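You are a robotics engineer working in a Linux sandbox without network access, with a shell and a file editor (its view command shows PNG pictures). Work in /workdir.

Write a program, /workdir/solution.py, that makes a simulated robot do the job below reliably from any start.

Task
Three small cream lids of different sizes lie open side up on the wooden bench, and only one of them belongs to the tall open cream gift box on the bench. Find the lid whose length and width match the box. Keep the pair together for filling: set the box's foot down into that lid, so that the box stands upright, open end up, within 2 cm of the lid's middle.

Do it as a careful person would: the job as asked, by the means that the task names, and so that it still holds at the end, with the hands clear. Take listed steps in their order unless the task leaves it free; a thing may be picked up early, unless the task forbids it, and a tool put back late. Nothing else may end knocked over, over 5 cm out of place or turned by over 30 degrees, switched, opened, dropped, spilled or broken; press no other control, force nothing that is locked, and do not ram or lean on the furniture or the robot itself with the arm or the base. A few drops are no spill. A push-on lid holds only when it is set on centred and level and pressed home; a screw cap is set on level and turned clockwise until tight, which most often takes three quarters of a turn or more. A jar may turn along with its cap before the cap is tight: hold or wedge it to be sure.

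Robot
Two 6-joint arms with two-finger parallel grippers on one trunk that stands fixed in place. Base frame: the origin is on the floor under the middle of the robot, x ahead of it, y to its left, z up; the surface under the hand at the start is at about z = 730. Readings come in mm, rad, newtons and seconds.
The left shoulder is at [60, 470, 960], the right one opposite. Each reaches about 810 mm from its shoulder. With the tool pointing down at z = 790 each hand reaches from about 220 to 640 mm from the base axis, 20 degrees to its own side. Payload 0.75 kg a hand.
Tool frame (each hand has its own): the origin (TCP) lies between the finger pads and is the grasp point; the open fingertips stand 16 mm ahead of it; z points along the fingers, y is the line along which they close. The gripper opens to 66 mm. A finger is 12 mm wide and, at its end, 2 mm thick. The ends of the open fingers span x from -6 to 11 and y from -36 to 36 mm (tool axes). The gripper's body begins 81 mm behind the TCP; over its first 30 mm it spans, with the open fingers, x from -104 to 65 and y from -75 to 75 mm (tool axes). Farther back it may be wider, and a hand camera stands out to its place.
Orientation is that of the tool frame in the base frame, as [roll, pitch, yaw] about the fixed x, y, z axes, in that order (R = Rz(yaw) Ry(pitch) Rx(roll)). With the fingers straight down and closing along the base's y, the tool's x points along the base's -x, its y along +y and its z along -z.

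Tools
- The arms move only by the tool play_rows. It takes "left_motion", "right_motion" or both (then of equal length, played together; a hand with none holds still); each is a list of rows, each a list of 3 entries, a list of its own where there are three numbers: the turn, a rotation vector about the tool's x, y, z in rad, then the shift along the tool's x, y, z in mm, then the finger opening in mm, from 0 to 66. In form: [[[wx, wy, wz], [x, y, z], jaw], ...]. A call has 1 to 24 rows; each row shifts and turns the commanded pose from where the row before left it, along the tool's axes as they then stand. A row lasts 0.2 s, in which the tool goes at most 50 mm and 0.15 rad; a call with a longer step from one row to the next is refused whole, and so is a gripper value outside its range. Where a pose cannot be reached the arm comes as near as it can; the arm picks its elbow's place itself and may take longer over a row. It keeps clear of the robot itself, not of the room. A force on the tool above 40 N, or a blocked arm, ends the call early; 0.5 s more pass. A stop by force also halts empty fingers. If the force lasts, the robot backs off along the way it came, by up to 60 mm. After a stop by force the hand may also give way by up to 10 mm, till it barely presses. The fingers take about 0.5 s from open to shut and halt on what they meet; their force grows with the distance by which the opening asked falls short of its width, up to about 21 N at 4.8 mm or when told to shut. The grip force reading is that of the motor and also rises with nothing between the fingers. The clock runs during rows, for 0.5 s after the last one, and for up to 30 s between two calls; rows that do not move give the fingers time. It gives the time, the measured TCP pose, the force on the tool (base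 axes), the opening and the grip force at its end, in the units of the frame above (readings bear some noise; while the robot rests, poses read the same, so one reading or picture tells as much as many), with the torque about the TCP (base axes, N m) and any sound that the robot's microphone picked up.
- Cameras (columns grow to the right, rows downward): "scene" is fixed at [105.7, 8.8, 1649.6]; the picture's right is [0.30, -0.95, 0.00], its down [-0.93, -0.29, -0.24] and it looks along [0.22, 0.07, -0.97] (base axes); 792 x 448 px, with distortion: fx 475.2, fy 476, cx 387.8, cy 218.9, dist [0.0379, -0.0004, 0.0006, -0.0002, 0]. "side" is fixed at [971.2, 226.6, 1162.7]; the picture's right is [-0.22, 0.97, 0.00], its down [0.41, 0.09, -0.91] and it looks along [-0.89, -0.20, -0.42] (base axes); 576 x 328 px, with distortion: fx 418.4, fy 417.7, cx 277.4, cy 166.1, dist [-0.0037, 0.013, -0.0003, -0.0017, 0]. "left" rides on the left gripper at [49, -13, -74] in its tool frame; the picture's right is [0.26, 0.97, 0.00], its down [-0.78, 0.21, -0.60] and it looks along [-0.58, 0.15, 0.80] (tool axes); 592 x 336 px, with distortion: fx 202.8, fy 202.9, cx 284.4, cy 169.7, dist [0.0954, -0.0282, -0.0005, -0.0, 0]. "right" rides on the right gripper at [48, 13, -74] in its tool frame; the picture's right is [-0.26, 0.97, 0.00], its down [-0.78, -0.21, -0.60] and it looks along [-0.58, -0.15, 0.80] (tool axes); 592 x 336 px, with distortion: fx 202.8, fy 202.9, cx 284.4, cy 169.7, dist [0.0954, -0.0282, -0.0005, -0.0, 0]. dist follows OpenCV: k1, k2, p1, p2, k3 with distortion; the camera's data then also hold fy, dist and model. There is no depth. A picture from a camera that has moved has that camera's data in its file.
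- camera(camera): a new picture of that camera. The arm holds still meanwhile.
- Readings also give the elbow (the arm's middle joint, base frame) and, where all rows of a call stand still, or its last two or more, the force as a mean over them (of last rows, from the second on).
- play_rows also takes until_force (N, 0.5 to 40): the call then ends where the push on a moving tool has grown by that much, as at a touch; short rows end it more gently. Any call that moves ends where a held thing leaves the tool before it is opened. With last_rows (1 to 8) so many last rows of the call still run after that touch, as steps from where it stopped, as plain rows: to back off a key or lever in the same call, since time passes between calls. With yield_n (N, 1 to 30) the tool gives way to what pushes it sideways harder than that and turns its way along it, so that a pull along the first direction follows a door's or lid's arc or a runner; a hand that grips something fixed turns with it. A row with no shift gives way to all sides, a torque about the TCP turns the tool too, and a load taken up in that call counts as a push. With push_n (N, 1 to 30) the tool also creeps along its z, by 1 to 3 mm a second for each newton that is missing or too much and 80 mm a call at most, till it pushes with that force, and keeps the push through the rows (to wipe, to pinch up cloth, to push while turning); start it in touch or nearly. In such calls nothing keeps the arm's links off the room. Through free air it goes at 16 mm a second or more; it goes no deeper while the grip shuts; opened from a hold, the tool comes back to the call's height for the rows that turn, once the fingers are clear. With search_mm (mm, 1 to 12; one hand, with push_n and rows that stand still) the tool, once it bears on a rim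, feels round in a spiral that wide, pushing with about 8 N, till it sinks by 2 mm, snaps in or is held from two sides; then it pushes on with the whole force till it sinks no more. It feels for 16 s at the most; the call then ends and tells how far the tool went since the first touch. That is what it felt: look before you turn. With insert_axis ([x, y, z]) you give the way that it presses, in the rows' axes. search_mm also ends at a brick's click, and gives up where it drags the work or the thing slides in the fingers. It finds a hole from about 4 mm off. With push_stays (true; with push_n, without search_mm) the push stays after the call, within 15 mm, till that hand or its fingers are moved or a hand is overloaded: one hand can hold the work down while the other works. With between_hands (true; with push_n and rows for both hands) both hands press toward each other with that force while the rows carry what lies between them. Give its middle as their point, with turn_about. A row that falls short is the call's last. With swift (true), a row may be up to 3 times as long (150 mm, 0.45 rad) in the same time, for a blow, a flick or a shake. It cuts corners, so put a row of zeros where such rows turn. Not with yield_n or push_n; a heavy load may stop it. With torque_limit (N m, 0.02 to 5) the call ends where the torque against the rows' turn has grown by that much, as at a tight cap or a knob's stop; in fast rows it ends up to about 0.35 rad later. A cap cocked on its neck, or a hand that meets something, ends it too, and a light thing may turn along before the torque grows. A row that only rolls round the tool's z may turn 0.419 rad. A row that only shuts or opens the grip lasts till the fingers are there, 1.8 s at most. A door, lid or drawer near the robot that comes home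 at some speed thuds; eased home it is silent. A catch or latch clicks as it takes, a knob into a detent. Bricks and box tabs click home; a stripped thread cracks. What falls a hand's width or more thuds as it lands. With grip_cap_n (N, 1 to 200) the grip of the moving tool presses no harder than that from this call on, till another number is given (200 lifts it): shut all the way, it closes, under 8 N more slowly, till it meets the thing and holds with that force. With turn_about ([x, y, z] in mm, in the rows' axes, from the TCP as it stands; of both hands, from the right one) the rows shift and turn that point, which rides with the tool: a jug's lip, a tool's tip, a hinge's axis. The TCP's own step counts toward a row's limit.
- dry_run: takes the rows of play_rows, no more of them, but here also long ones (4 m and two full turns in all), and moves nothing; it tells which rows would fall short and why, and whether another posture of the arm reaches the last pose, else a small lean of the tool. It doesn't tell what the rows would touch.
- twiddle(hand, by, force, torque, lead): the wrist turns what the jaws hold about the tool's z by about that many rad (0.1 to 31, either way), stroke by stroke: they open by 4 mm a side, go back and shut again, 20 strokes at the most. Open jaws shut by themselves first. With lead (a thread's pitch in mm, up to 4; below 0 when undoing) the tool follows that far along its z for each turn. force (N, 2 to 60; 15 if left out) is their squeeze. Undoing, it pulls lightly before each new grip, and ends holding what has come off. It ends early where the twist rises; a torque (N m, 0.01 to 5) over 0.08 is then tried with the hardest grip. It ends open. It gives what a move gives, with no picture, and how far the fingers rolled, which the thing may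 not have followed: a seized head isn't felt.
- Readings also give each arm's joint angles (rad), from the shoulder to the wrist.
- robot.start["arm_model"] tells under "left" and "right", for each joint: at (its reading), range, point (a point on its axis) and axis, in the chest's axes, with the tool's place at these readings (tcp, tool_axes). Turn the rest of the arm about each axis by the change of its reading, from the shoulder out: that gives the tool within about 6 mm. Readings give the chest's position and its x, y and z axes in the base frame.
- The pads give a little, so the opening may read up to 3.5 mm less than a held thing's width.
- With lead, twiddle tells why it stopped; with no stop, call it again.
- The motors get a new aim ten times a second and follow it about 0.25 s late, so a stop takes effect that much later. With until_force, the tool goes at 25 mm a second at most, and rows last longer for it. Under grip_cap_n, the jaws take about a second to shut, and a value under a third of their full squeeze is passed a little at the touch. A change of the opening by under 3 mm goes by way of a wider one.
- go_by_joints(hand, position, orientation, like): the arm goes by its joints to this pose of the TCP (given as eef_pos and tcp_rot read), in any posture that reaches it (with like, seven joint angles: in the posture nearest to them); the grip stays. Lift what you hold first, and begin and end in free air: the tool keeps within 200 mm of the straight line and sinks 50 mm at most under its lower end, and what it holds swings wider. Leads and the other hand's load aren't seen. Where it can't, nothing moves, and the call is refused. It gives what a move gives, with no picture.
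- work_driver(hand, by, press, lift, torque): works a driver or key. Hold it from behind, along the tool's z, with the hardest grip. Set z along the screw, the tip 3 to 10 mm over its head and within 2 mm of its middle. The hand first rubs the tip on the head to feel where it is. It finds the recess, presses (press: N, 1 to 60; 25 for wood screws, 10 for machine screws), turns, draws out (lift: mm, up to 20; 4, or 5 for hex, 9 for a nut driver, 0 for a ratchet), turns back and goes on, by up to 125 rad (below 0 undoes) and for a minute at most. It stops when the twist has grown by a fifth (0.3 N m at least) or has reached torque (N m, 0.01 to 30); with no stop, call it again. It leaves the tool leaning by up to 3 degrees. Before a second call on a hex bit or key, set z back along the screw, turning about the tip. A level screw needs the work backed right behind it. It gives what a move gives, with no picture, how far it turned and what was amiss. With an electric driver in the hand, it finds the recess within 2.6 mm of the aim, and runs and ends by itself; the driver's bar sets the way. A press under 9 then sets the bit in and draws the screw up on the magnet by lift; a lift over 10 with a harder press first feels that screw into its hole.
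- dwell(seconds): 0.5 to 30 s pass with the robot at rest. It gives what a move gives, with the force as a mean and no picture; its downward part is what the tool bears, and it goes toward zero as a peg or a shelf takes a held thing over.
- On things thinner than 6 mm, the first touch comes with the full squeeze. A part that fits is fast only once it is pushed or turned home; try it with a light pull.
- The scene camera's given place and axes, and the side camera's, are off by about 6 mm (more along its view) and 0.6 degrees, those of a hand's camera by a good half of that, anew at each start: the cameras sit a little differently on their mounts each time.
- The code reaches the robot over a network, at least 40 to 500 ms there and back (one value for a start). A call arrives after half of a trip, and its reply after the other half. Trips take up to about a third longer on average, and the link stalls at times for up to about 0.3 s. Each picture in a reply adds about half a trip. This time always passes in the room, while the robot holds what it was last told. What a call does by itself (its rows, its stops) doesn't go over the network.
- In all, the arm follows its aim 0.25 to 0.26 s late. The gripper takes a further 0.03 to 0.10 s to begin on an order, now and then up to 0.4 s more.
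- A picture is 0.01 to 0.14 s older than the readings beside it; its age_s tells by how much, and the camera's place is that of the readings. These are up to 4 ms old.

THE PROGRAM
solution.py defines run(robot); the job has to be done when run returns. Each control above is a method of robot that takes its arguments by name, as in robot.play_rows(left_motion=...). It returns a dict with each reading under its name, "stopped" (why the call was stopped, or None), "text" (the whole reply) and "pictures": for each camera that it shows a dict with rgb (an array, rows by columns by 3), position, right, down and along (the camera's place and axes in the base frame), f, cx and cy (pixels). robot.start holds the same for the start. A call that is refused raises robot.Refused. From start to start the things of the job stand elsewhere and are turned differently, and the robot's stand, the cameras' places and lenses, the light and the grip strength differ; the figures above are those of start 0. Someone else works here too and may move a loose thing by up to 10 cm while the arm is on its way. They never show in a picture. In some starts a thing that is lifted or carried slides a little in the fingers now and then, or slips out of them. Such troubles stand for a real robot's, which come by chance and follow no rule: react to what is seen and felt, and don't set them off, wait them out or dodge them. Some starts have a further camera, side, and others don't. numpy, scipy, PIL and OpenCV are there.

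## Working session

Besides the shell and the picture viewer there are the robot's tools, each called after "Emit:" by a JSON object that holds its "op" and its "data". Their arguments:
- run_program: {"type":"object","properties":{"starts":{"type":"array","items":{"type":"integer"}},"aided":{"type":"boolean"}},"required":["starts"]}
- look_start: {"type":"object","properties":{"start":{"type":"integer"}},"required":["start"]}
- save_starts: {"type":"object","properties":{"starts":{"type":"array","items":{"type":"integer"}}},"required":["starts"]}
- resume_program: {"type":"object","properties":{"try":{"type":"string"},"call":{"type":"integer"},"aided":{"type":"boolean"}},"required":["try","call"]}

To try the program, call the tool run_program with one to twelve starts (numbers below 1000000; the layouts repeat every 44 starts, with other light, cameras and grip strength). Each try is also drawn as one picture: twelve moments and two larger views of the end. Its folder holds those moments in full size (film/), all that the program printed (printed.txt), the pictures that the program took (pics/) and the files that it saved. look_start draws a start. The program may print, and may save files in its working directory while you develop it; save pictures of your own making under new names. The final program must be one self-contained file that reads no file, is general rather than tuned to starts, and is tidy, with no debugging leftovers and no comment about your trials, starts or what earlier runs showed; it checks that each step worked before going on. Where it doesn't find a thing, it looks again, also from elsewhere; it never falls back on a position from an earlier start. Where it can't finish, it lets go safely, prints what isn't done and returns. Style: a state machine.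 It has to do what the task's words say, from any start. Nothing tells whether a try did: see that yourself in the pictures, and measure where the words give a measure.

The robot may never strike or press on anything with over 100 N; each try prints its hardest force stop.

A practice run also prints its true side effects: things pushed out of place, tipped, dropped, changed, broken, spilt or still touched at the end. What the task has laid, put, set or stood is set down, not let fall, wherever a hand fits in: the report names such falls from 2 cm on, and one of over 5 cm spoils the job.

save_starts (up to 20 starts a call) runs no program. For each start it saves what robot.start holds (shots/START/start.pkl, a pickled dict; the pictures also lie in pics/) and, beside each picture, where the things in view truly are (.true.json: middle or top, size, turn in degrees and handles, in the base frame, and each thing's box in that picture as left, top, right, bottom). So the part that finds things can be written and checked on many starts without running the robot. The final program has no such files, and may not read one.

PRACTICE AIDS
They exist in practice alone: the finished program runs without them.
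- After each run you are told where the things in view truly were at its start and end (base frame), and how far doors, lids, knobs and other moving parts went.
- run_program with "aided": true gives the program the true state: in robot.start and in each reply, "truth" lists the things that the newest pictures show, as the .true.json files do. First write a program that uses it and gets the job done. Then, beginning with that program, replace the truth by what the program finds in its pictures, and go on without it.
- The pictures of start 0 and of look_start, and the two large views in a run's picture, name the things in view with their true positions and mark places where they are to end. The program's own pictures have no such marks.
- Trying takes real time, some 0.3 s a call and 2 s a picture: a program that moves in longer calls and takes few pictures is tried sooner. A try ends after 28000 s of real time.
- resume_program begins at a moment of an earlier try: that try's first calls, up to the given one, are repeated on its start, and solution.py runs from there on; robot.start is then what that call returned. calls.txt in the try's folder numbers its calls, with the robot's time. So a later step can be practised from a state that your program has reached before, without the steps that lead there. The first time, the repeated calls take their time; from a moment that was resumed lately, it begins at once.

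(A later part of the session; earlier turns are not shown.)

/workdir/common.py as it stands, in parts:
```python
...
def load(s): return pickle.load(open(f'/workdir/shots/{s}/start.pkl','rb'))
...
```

```bash
cd /workdir && cut -c1-170 runs/011_start10/out.txt | head -90
```

```text
   cameras ['scene', 'right', 'left', 'side']
STATE survey call 0 
   truth@3 box [467 132 786] -45 t0 f0; box lid [559  19 741] -76 t0 f0;
STATE plan call 3 
   plan left width 44.0 lean 30 [-24.   0.  93.] box [463.1 132.3] -45 lid [556.2  19.9] -78
STATE approach call 3 
   fit#0 box sup 0.96 n 49 d [ 6.4 -7.1  3.6] [-1.6 -1.1  1.5]
   sight True off grasp [-24.5   2.4  78.1] err [-2.2  3.2 -1.9] [ 1.6  1.1 -1.5]
   fit#1 box sup 0.95 n 56 d [-0.3 -0.   0.1] [-0.1  0.  -0. ]
   sight True off grasp [-15.1   1.6  53.3] err [-2.1  3.  -2. ] [ 1.7  1.  -1.4]
   fit#2 box sup 0.85 n 53 d [0.1 0.5 0.1] [ 0.  -0.   0.1]
   sight True off grasp [-11.    1.3  40.3] err [-2.1  2.7 -2.1] [ 1.6  1.1 -1.5]
   fit#3 box sup 0.85 n 61 d [ 0.5  0.8 -0.5] [0.3 0.  0.1]
   sight True off grasp [0.  0.6 0.5] err [-2.7  2.3 -1.7] [ 1.4  1.  -1.6]
STATE pick call 12 
   truth@16 box [467 134 835] -46 t0 f48; box lid [559  19 741] -76 t0 f0;
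   fit#4 box sup 0.89 n 65 d [ 2.  -0.9  0.3] [-0.5  0.1 -1.1]
   in hand True [-0.2 -0.8  0.4] [0.8 0.1 0.9] width 42.9
STATE carry call 16 
   truth@20 box [552  19 848] -78 t18 f51; box lid [559  19 741] -76 t0 f0;
   fit#5 box sup 0.90 n 66 d [ 0.1 -0.  -0.1] [0.  0.  0.1]
   in hand True [-0.2 -0.8  0.4] [0.8 0.1 0.9] width 42.9
STATE measure call 20 
   truth@23 box [552  19 848] -78 t18 f52; box lid [559  19 741] -76 t0 f0;
   fit#6 lid sup 0.87 n 36 d [13.8  5.9  6.2] [ 0.  -3.9  3.8]
   fit#7 box sup 0.86 n 61 d [0.2 0.1 0.4] [-0.5 -0.3 -2. ]
   sight [ 64.9  61.7 -44.5] eye dist 245
   truth@26 box [552  19 850] -78 t18 f54; box lid [559  19 741] -76 t0 f0;
   fit#8 lid sup 0.96 n 47 d [-2.   4.7  1.8] [ 0.6 -0.4 -1.1]
   fit#9 box sup 0.64 n 45 d [0.1 4.  0.4] [ 0.2 -0.2  0.4]
   sight [ 10.   96.  -26.3] eye dist 235
   measure enter call 26 inset [ 7.9 11.6] depth -30.8 rpy [15.8 -8.4 -2. ] ERR [-0.2  0.7 -0.9]
STATE enter call 26 
   lead_to True call 28 inset [8.2 8.8] depth -10.0 rpy [14.4 -7.2  0.2] 
   truth@29 box [553  18 825] -76 t16 f30; box lid [559  19 741] -76 t0 f0;
   fit#10 box sup 0.78 n 54 d [ 0.   0.  -0.1] [0.  0.  0.1]
   in hand True [-0.2 -0.8  0.4] [0.8 0.1 0.9] width 42.9
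   truth@30 box [553  18 826] -76 t16 f31; box lid [559  19 741] -76 t0 f0;
   fit#11 lid sup 0.94 n 39 d [-0.6 -4.1  0.3] [-0.   0.1 -0. ]
   fit#12 box sup 0.76 n 50 d [-0.4  0.1 -0.2] [-0.1  0.1  0.3]
   track False call 30 inset [8.1 8.8] depth -9.9 rpy [14.5 -7.1  0.2] ERR [-0.9  0.2  1.2]
STATE lift_out call 30 the box's foot did not get into the lid
   truth@32 box [552  20 829] -76 t16 f34; box lid [559  19 741] -76 t0 f0;
   fit#13 box sup 0.83 n 56 d [-0.1  0.  -0. ] [ 0.  0. -0.]
   in hand True [-0.2 -0.8  0.4] [0.8 0.1 0.9] width 42.9
STATE find_lid call 32 
   truth@36 box [466 134 835] -45 t1 f47; box lid [559  19 741] -76 t0 f0;
STATE carry call 36 
   truth@40 box [552  20 846] -78 t17 f50; box lid [559  19 741] -76 t0 f0;
   fit#14 box sup 0.89 n 65 d [ 0.1  0.  -0.2] [0.1 0.1 0.2]
   in hand True [-0.2 -0.8  0.4] [0.8 0.1 0.9] width 42.9
STATE measure call 40 
   truth@43 box [552  20 847] -78 t17 f51; box lid [559  19 741] -76 t0 f0;
   fit#15 lid sup 0.92 n 47 d [ 2.2 -7.4 -1.7] [-0.5  0.6  1.2]
   fit#16 box sup 0.82 n 55 d [-0.7 -0.3  1.6] [-0.1 -0.8 -1.7]
   sight [ 64.7  61.9 -44.5] eye dist 247
   truth@47 box [551  20 849] -78 t17 f53; box lid [559  19 741] -76 t0 f0;
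   fit#17 lid sup 0.96 n 31 d [-4.2  7.2  3.9] [ 1.7 -1.1 -1.2]
   fit#18 box sup 0.68 n 25 d [ 6.  -9.8  2.3] [-2.7 -0.9 -1.9]
   sight [-25.4  92.5 -28.3] eye dist 263
   measure enter call 47 inset [ 5.2 14.6] depth -27.7 rpy [16.3 -9.2 -2.9] ERR [ 2.   3.6 -2.6]
STATE enter call 47 
   lead_to True call 48 inset [ 8.1 10. ] depth -10.0 rpy [15.2 -7.9 -0.3] 
   truth@49 box [552  17 827] -75 t16 f33; box lid [559  19 741] -76 t0 f0;
   fit#19 box sup 0.85 n 59 d [-0.1  0.2 -0.2] [0.2 0.1 0. ]
   in hand True [-0.2 -0.8  0.4] [0.8 0.1 0.9] width 42.9
   truth@50 box [552  16 828] -75 t16 f33; box lid [559  19 741] -76 t0 f0;
   fit#20 lid sup 0.41 n 10 d [-1.5  2.1  0.1] [-0.  -0.   0.2]
   fit#21 box sup 0.73 n 28 d [-2.1  5.1 -2.9] [-1.   0.1  0.6]
   track False call 50 inset [ 7.9 10.4] depth -9.8 rpy [15.2 -7.9 -0.4] ERR [ 0.4  3.3 -0.3]
STATE lift_out call 50 
   truth@52 box [551  18 831] -75 t15 f37; box lid [559  19 741] -76 t0 f0;
   fit#22 box sup 0.83 n 57 d [-0.1  0.1 -0.2] [ 0.2  0.1 -0. ]
   in hand True [-0.2 -0.8  0.4] [0.8 0.1 0.9] width 42.9
STATE find_lid call 52 
   truth@56 box [466 135 834] -45 t1 f47; box lid [559  19 741] -76 t0 f0;
STATE carry call 56 
   truth@60 box [554  23 848] -75 t17 f51; box lid [559  19 741] -76 t0 f0;
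   fit#23 box sup 0.82 n 58 d [-0.1  0.4 -0.3] [0.3 0.1 0.2]
   in hand True [-0.2 -0.8  0.4] [0.8 0.1 0.9] width 42.9
STATE measure call 60 
   truth@64 box [554  22 849] -75 t17 f53; box lid [559  19 741] -76 t0 f0;
   fit#24 lid sup 0.96 n 41 d [ 0.8 12.2 -2.8] [-0.2  0.5 -2.5]
   fit#25 box sup 0.82 n 52 d [0.6 5.9 0.9] [-1.3 -0.4  0.9]
   sight [  3.9  96.6 -25.5] eye dist 238
   truth@67 box [554  22 851] -75 t17 f54; box lid [559  19 741] -76 t0 f0;
   fit#26 lid sup 0.96 n 40 d [  6.6 -12.4 -10.5] [-2.5  0.3 -0.5]
   fit#27 box sup 0.84 n 65 d [ 0.  -1.   2.3] [ 1.6 -0.1  0.2]
   sight [ 46.4  77.2 -43.5] eye dist 272
   measure enter call 67 inset [15.1 13.4] depth -31.5 rpy [15.2  7.7  1.1] ERR [-0.2  1.5 -1.8]
```

```bash
cd /workdir && cut -c1-170 runs/011_start7/out.txt | head -110
```

```text
   cameras ['scene', 'right', 'left', 'side']
STATE survey call 0 
   truth@3 box [423  75 786] -45 t0 f0; box lid [ 583 -135  741] -175 t0 f0;
STATE plan call 3 
   plan right width 2.0 lean 30 [-43.5   4.5 109. ] box [425.5  81.3] -45 lid [ 583.7 -129.3] 5
STATE approach call 3 
   fit#0 box sup 0.90 n 80 d [  8.1 -12.4   2. ] [-2.7 -1.8  6.3]
   sight True off grasp [ -7.  -10.7  58.3] err [0.7 9.6 0.9] [ 2.7  1.8 -6.3]
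   fit#1 box sup 0.88 n 72 d [-0.   0.2  0. ] [ 0.1 -0.  -0.1]
   sight True off grasp [  1.3 -11.1  37.4] err [0.8 9.7 0.9] [ 2.5  1.8 -6.2]
   fit#2 box sup 0.96 n 81 d [-0.  -0.3  0.3] [-0.1 -0.   0. ]
   sight True off grasp [ 0.2 -5.2 24.9] err [0.9 9.8 0.6] [ 2.6  1.9 -6.2]
   fit#3 box sup 0.89 n 79 d [ 0.4  0.1 -0.2] [-0.  -0.  -0.2]
   sight True off grasp [-0.4 -0.6 -0. ] err [0.4 9.5 0.8] [ 2.6  1.9 -6. ]
STATE pick call 16 
   truth@20 box [424  73 838] -45 t0 f52; box lid [ 583 -135  741] -175 t0 f0;
   fit#4 box sup 0.88 n 71 d [ 0.4 -0.7  0.3] [-0.1  0.   0.1]
   in hand True [ 0.8  0.1 -1.1] [-0.3 -0.2 -0.1] width 0.8
STATE carry call 20 
   truth@24 box [ 577 -146  837] 6 t13 f44; box lid [ 583 -135  741] -175 t0 f0;
   fit#5 box sup 0.76 n 66 d [ 0.9 -0.2  0.3] [-0.1 -0.1 -0. ]
   in hand True [ 0.8  0.1 -1.1] [-0.3 -0.2 -0.1] width 0.8
STATE measure call 24 
   truth@28 box [ 578 -147  836] 6 t13 f43; box lid [ 583 -135  741] -175 t0 f0;
   fit#6 lid sup 0.93 n 44 d [ 6.6 -6.7 -2.5] [ 1.6 -4.3 -2.9]
   fit#7 box sup 0.94 n 47 d [-5.  -7.5 -6.6] [-2.3  3.   0.2]
   sight [ 59.7 -71.1 -37.1] eye dist 245
   truth@32 box [ 578 -147  835] 6 t13 f42; box lid [ 583 -135  741] -175 t0 f0;
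   fit#8 lid sup 0.95 n 28 d [-1.7 -5.3  4. ] [-0.8 -0.  -0.4]
   fit#9 box sup 0.84 n 49 d [-0.5 -0.1 -1.7] [-0.5 -0.5  1.2]
   sight [-13.6 -85.9 -49.3] eye dist 274
   measure enter call 32 inset [-0.9  1.7] depth -20.6 rpy [12.9 -4.1  0.7] ERR [-0.3 -0.4  0.6]
STATE enter call 32 
   lead_to True call 33 inset [8.5 9.2] depth -11.8 rpy [14.9 -7.4 -0.2] 
   truth@34 box [ 583 -141  831] 5 t17 f35; box lid [ 583 -135  741] -175 t0 f0;
   fit#10 box sup 0.78 n 66 d [ 0.7 -0.4  0.2] [-0.1 -0.1  0.2]
   in hand True [ 0.8  0.1 -1.1] [-0.3 -0.2 -0.1] width 0.8
   truth@35 box [ 582 -141  831] 5 t17 f35; box lid [ 583 -135  741] -175 t0 f0;
   fit#11 lid sup 0.80 n 20 d [-0.2 -0.5  0.3] [ 0.  0. -0.]
   fit#12 box sup 0.80 n 33 d [0.8 7.1 3.3] [ 0.1  0.3 -0.7]
   track True call 35 inset [8.7 9.6] depth -10.6 rpy [14.9 -7.4 -0.1] ERR [ 1.3 -0.8 -2.9]
   lead_to True call 37 inset [8.1 8.3] depth 5.5 rpy [14.8 -8.   0.2] 
STATE seat call 37 
   truth@40 box [ 579 -143  792] 4 t2 f4; box lid [ 581 -144  741] -176 t0 f0;
   fit#13 box sup 0.67 n 59 d [ 0.3 -1.6  0.5] [-0.1 -0.1  1.5]
   in hand True [ 1.   2.5 -1.5] [-0.2 -0.1 -1.6] width 0.8
   fit#14 box sup 0.73 n 27 d [ 4.   6.  15.8] [-1.4 -1.4 -0.9]
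   fit#15 lid sup 0.32 n 5 d [-0.2 -1.7 -0.1] [-0.  -0.   1.2]
   seen_seated False call 41 inset [-3.9 -8.7] depth 20.6 rpy [ 0.2 -0.4  1.4] 
STATE lift_out call 41 the box did not go down into the lid
   truth@43 box [ 578 -143  841] 4 t2 f53; box lid [ 580 -144  741] -176 t0 f0;
   fit#16 box sup 0.82 n 70 d [-2.1 -0.4  0.7] [ 0.1 -0.1 -1.9]
   in hand True [ 3.2  1.4 -2.1] [-0.2  0.1  0.3] width 0.8
STATE find_lid call 43 
   truth@47 box [429  72 835] -45 t1 f48; box lid [ 580 -144  741] -176 t0 f0;
STATE carry call 47 
   truth@51 box [ 577 -154  837] 7 t13 f44; box lid [ 580 -144  741] -176 t0 f0;
   fit#17 box sup 0.78 n 67 d [ 3.   1.8 -0.3] [-0.2  0.   0.3]
   in hand True [-0.   0.1 -1.1] [-0.1 -0.  -0. ] width 0.8
STATE measure call 51 
   truth@55 box [ 577 -154  836] 7 t13 f43; box lid [ 580 -144  741] -176 t0 f0;
   fit#18 lid sup 0.92 n 42 d [ 2.3  4.5 -2.5] [ 0.5  0.1 -0.8]
   fit#19 box sup 0.94 n 48 d [-7.7 -7.  -7.5] [-2.1  3.1  1.5]
   sight [ 61.6 -69.3 -37.4] eye dist 245
   truth@59 box [ 577 -155  834] 7 t13 f41; box lid [ 580 -144  741] -176 t0 f0;
   fit#20 lid sup 0.96 n 30 d [-0.9 -5.8  3.7] [-0.7 -0.7  0.6]
   fit#21 box sup 0.81 n 51 d [-0.1 -0.5 -2. ] [-0.7  0.2  0.2]
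   sight [-12.3 -85.7 -50.1] eye dist 276
   measure enter call 59 inset [2.6 1.8] depth -20.0 rpy [12.7 -4.   2.2] ERR [0.9 0.1 0.9]
STATE enter call 59 
   lead_to True call 60 inset [8.3 7.9] depth -10.9 rpy [14.1 -5.3  0.2] 
   truth@61 box [ 581 -150  829] 5 t15 f35; box lid [ 580 -144  741] -176 t0 f0;
   fit#22 box sup 0.74 n 65 d [-0.1 -0.1 -0.1] [-0.  0.  0.]
   in hand True [-0.   0.1 -1.1] [-0.1 -0.  -0. ] width 0.8
   fit#23 lid sup 0.90 n 22 d [ 0.2 -0.3  0.2] [ 0.1  0.1 -0.2]
   fit#24 box sup 0.68 n 27 d [-0.5  2.1 -1. ] [-0.4  0.3 -0.2]
   track True call 62 inset [7.9 8.4] depth -8.9 rpy [14.  -5.2  0.3] ERR [ 0.9 -0.7 -4.2]
   lead_to True call 64 inset [9.8 9.3] depth 4.6 rpy [14.6 -7.1  0.1] 
STATE seat call 64 
   truth@67 box [ 581 -149  810] 3 t3 f21; box lid [ 579 -146  741] -176 t1 f-1;
   fit#25 box sup 0.76 n 61 d [-4.4 -5.4  0.9] [-1.3  0.3  1. ]
   in hand True [ 4.1  3.5 -2.4] [ 1.1 -0.5 -1. ] width 0.8
   fit#26 box sup 0.84 n 32 d [8.5 5.8 6.4] [ 0.4 -1.6 -1.2]
   fit#27 lid sup 0.76 n 21 d [ 2.6  1.  -0.1] [ 0.  -0.   0.6]
   seen_seated False call 68 inset [-1.8 -7.3] depth 4.3 rpy [ 0.  -1.3  0.3] 
STATE lift_out call 68 
   truth@70 box [ 582 -149  842] 3 t3 f53; box lid [ 579 -146  741] -175 t0 f0;
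   fit#28 box sup 0.79 n 69 d [1.6 1.2 0.1] [-0.1 -0.5 -1.3]
   in hand True [ 3.2  1.3 -2.1] [1.3 0.1 0.3] width 0.8
STATE find_lid call 70 
   truth@74 box [428  71 834] -45 t0 f47; box lid [ 579 -146  741] -175 t0 f0;
STATE carry call 74 
   truth@78 box [ 579 -155  844] 7 t13 f51; box lid [ 579 -146  741] -175 t0 f0;
   fit#29 box sup 0.76 n 65 d [ 3.   2.  -0.2] [-0.1  0.   0.2]
   in hand True [-0.1 -0.2 -1.1] [ 1.4 -0.   0.1] width 0.8
STATE measure call 78 
   truth@82 box [ 579 -156  845] 7 t13 f51; box lid [ 579 -146  741] -175 t0 f0;
   fit#30 lid sup 0.95 n 49 d [ 1.8  5.4 -2.8] [0.8 0.5 0.1]
   fit#31 box sup 0.96 n 46 d [-7.1 -6.1 -4.2] [-2.1  3.   1.3]
   sight [ 62.6 -70.3 -33.6] eye dist 245
   truth@86 box [ 579 -156  847] 7 t13 f53; box lid [ 579 -146  741] -175 t0 f0;
   fit#32 lid sup 0.92 n 40 d [-2.  -4.7  4.9] [-1.  -0.3  0.1]
   fit#33 box sup 0.92 n 59 d [ 0.5 -0.6  0.3] [-0.  -0.4  0.5]
   sight [-11.9 -87.5 -46.8] eye dist 276
   measure enter call 86 inset [6.4 1.8] depth -29.6 rpy [13.  -5.1  1.9] ERR [ 0.6 -1.1 -1.7]
STATE enter call 86 
   lead_to True call 90 inset [8.6 9.1] depth -10.3 rpy [14.2 -5.7  0.2] 
   truth@91 box [ 580 -150  825] 5 t15 f31; box lid [ 579 -146  741] -175 t0 f0;
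   fit#34 box sup 0.76 n 64 d [ 0. -0.  0.] [ 0.  -0.   0.1]
   in hand True [-0.1 -0.2 -1.1] [ 1.4 -0.   0.1] width 0.8
```

```bash
cd /workdir && grep -B3 "seen_seated" runs/011_start{9,10}/out.txt | cut -c1-160; python3 - <<'E'
import pickle,cv2,numpy as np,dbg
ims=[]
for run in ('011_start7','011_start9','011_start10'):
    L=pickle.load(open(f'runs/{run}/log.pkl','rb'))
    if run.endswith('7'): print([list(l['reply']) for l in L if l['kind']=='camera'][-1]); print([list(l['reply']) for l in L if l['kind']=='dwell'][-1])
    F=[l for l in L if l['kind']=='fit' and l['state'] in('seat','release') and l['args'][0][2]<50]
    for l in F[:2]: ims.append(cv2.resize(l['rgb'][:,:,::-1],None,fx=1.3,fy=1.3))
cv2.imwrite('v/a.png',np.vstack([np.hstack(ims[i:i+2]) for i in (0,2,4)]))
E
```

```text
runs/011_start9/out.txt-   in hand True [ 0.3 -0.9 14.2] [ 0.6 -0.4 -0.6] width 1.4
runs/011_start9/out.txt-   fit#32 box sup 0.89 n 38 d [-1.3 -0.5  5.6] [-1.4  0.9 -1.9]
runs/011_start9/out.txt-   fit#33 lid sup 0.65 n 5 d [-0.4 -1.9  0. ] [-0.   0.   1.1]
runs/011_start9/out.txt:   seen_seated True call 92 inset [-5.4 -6.2] depth 20.5 rpy [ 0.5 -0.8  0.8] 
--
runs/011_start9/out.txt-   truth@96 box [ 609 -125  788] -58 t0 f2; box lid [ 609 -125  741] -59 t0 f0;
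runs/011_start9/out.txt-   fit#34 box sup 0.89 n 41 d [-1.5 -0.3  3.7] [-3.2  1.5 -1.8]
runs/011_start9/out.txt-   fit#35 lid sup 0.69 n 6 d [-0.1 -0.7  0.1] [0.  0.  1.2]
runs/011_start9/out.txt:   seen_seated True
--
runs/011_start10/out.txt-   in hand True [-0.2 -0.8  0.4] [0.8 0.1 0.9] width 42.9
runs/011_start10/out.txt-   fit#32 box sup 0.92 n 49 d [ 0.9 -0.7 -1.5] [-0.  -0.5  0. ]
runs/011_start10/out.txt-   fit#33 lid sup 0.90 n 28 d [-2.4 -3.  -0.4] [ 0.1 -0.3 -0.4]
runs/011_start10/out.txt:   seen_seated True call 77 inset [-9.1 -5.8] depth 18.3 rpy [ 0.5 -0.2 -0.2] 
--
runs/011_start10/out.txt-   truth@81 box [554   4 788] -76 t0 f2; box lid [554   4 741] -76 t0 f0;
runs/011_start10/out.txt-   fit#34 box sup 0.88 n 52 d [ 0.5 -1.7 -3.6] [ 0.3 -0.  -0.3]
runs/011_start10/out.txt-   fit#35 lid sup 0.92 n 29 d [-1.8 -1.9 -0.4] [ 0.2 -0.3  0.1]
runs/011_start10/out.txt:   seen_seated True
['stopped', 'text', 'taken', 'truth']
['stopped', 'text', 'clock', 'left_eef_pos', 'left_tcp_rot', 'left_contact_force', 'left_mean force', 'left_moment', 'left_grip_width', 'left_grip_force', 'left_joint angles', 'left_elbow', 'right_eef_pos', 'right_tcp_rot', 'right_contact_force', 'right_mean force', 'right_moment', 'right_grip_width', 'right_grip_force', 'right_joint angles', 'right_elbow', 'chest position', 'chest axes', 'truth']
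```

View /workdir/v/a.png

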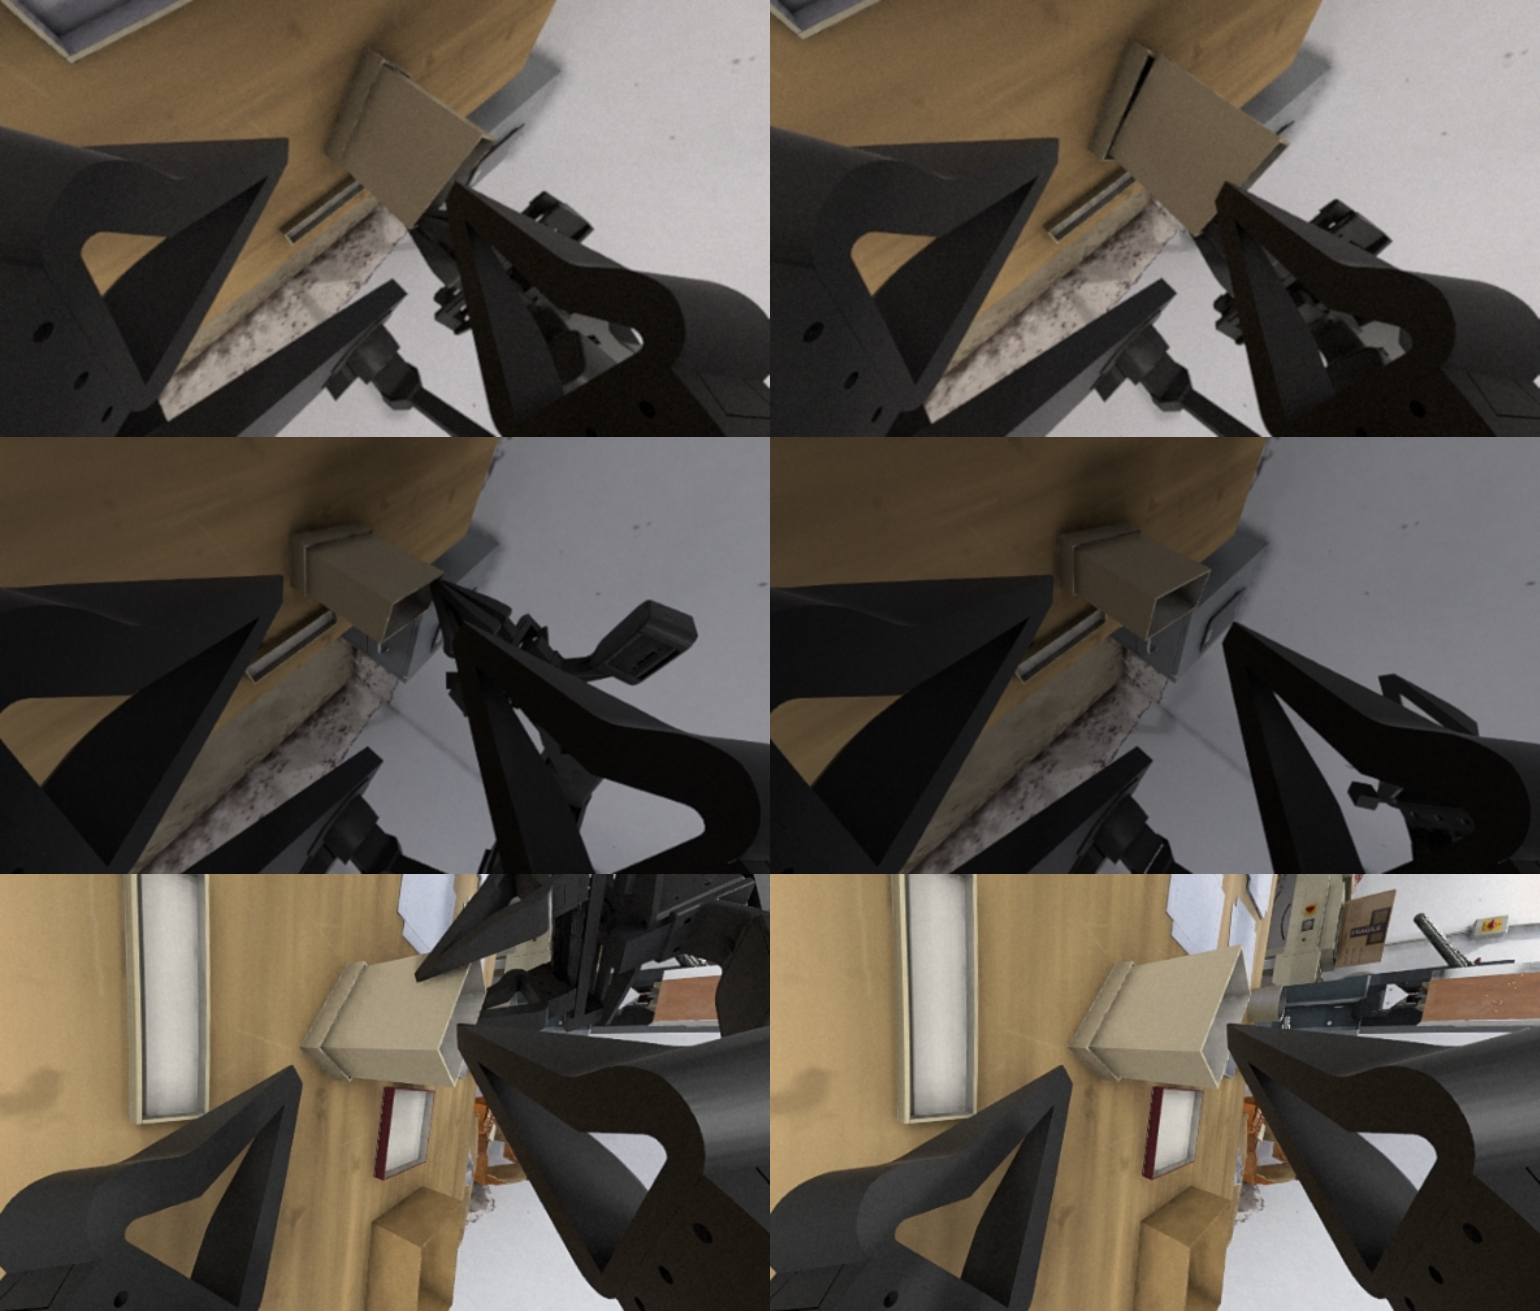

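```bash
cd /workdir && for s in 5 9; do grep -E "STATE|in hand|ERR" runs/011_start$s/out.txt | cut -c1-110 | awk '/STATE/{s=$2; next} {print s, $0}' ; echo; done; grep -c . runs/011_start9/calls.txt; awk 'NR%8==1' runs/011_start9/calls.txt | cut -c1-80
```

```text
pick    in hand True [ 1.4  0.3 -1. ] [-0.3 -0.4  0.1] width 1.4
carry    in hand True [-0.5  0.9  6.4] [-2.3 -0.7  0.3] width 1.4
measure    measure enter call 31 inset [9.5 9. ] depth -9.3 rpy [16.9  9.8 -0.2] ERR [-0.3 -1.   0.5]
enter    in hand True [-0.5  0.9  6.4] [-2.3 -0.7  0.3] width 1.4
enter    track False call 34 inset [6.8 8.1] depth -9.9 rpy [15.1  8.4 -0.5] ERR [-1.7 -2.6 -7. ]
lift_out    in hand True [-0.5  0.9  6.4] [-2.3 -0.7  0.3] width 1.4
carry    in hand True [-0.5  0.9  6.4] [-2.3 -0.7  0.3] width 1.4
measure    measure enter call 55 inset [8.8 3.7] depth -19.6 rpy [14.3  9.7 -0.7] ERR [-0.1 -1.2  0.4]
enter    in hand True [-0.5  0.9  6.4] [-2.3 -0.7  0.3] width 1.4
enter    track False call 59 inset [9.4 8.9] depth -11.7 rpy [14.5  8.4 -0.2] ERR [-2.2 -1.1 -6.2]
lift_out    in hand True [-0.5  0.9  6.4] [-2.3 -0.7  0.3] width 1.4
carry    in hand True [-1.1 -0.3 14.6] [-4.  -5.4  2.1] width 1.4
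measure    measure enter call 80 inset [15.5 14.3] depth -1.4 rpy [18.2 12.9  1.5] ERR [ 1.4 -1.1 -0.6]
enter    in hand True [-1.2  2.7 19.3] [-5.2 -2.8 -0.1] width 1.4
enter    track False call 83 inset [ 2.4 11. ] depth -9.0 rpy [14.4  6.3  1. ] ERR [  2.4  -3.5 -11.2]
lift_out    in hand True [-1.2  2.7 19.3] [-5.2 -2.8 -0.1] width 1.4
carry    in hand True [-1.4  2.6 19.4] [-5.2 -3.5  0.3] width 1.4
measure    measure enter call 103 inset [9.3 2.1] depth -17.6 rpy [14.6 10.  -0.7] ERR [ 0.7 -1.6  0.6]
enter    in hand True [-1.4  2.6 19.4] [-5.2 -3.5  0.3] width 1.0
enter    track True call 107 inset [ 8.7 14.2] depth -14.5 rpy [15.1  8.2 -0.1] ERR [ 0.9  0.4 -5.5]
seat    in hand True [-1.4  1.1 19.2] [-0.6 -2.6 -0.1] width 1.0
lift_out    in hand True [-1.1  1.2 18.9] [ 0.2 -2.   0.1] width 1.0

pick    in hand True [0.3 0.  1. ] [ 1.2 -0.4  0. ] width 1.4
carry    in hand True [0.3 0.  1. ] [ 1.2 -0.4  0. ] width 1.4
measure    measure enter call 33 inset [4.4 3.9] depth -21.1 rpy [-13.9   8.3  -2.8] ERR [-0.1 -0.3  2. ]
enter    in hand True [0.3 0.  1. ] [ 1.2 -0.4  0. ] width 1.4
enter    track False call 39 inset [10.  10.4] depth -13.4 rpy [-15.    8.1  -0. ] ERR [-2.4 -1.8 -5.6]
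lift_out    in hand True [0.3 0.  1. ] [ 1.2 -0.4  0. ] width 1.4
carry    in hand True [-0.8 -3.6  8.2] [-0.5  0.9 -1.3] width 1.4
measure    measure enter call 59 inset [ 4.5 18.4] depth -13.1 rpy [-16.   -7.1   0.4] ERR [ 1.6 -0.4  2.6]
enter    in hand True [ 0.4 -1.  10. ] [ 1.9  0.1 -0.4] width 1.4
enter    track False call 64 inset [ 5.2 16.3] depth -9.4 rpy [-14.7  -7.   -1.5] ERR [ 5.7 -0.6 -6.5]
lift_out    in hand True [ 0.4 -1.  10. ] [ 1.9  0.1 -0.4] width 1.4
carry    in hand True [ 0.1 -1.4 13.9] [ 1.4 -1.   0. ] width 1.4
measure    measure enter call 84 inset [5.2 9.6] depth -17.5 rpy [-11.5  -5.8  -5.1] ERR [-0.3  3.3  3.4]
enter    in hand True [ 0.1 -1.4 13.9] [ 1.4 -1.   0. ] width 1.4
enter    track True call 87 inset [5.9 8. ] depth -12.3 rpy [-11.9  -7.5  -0.9] ERR [-0.4 -0.2 -0.6]
seat    in hand True [ 0.3 -0.9 14.2] [ 0.6 -0.4 -0.6] width 1.4

99
1 4.7 s play_rows
9 23.3 s play_rows
17 33.5 s play_rows
25 56.7 s play_rows
33 78.7 s camera
41 89.1 s camera
49 114.1 s play_rows
57 143.0 s play_rows
65 154.3 s play_rows
73 181.6 s play_rows
81 207.3 s play_rows
89 228.3 s play_rows
97 248.3 s play_rows
```

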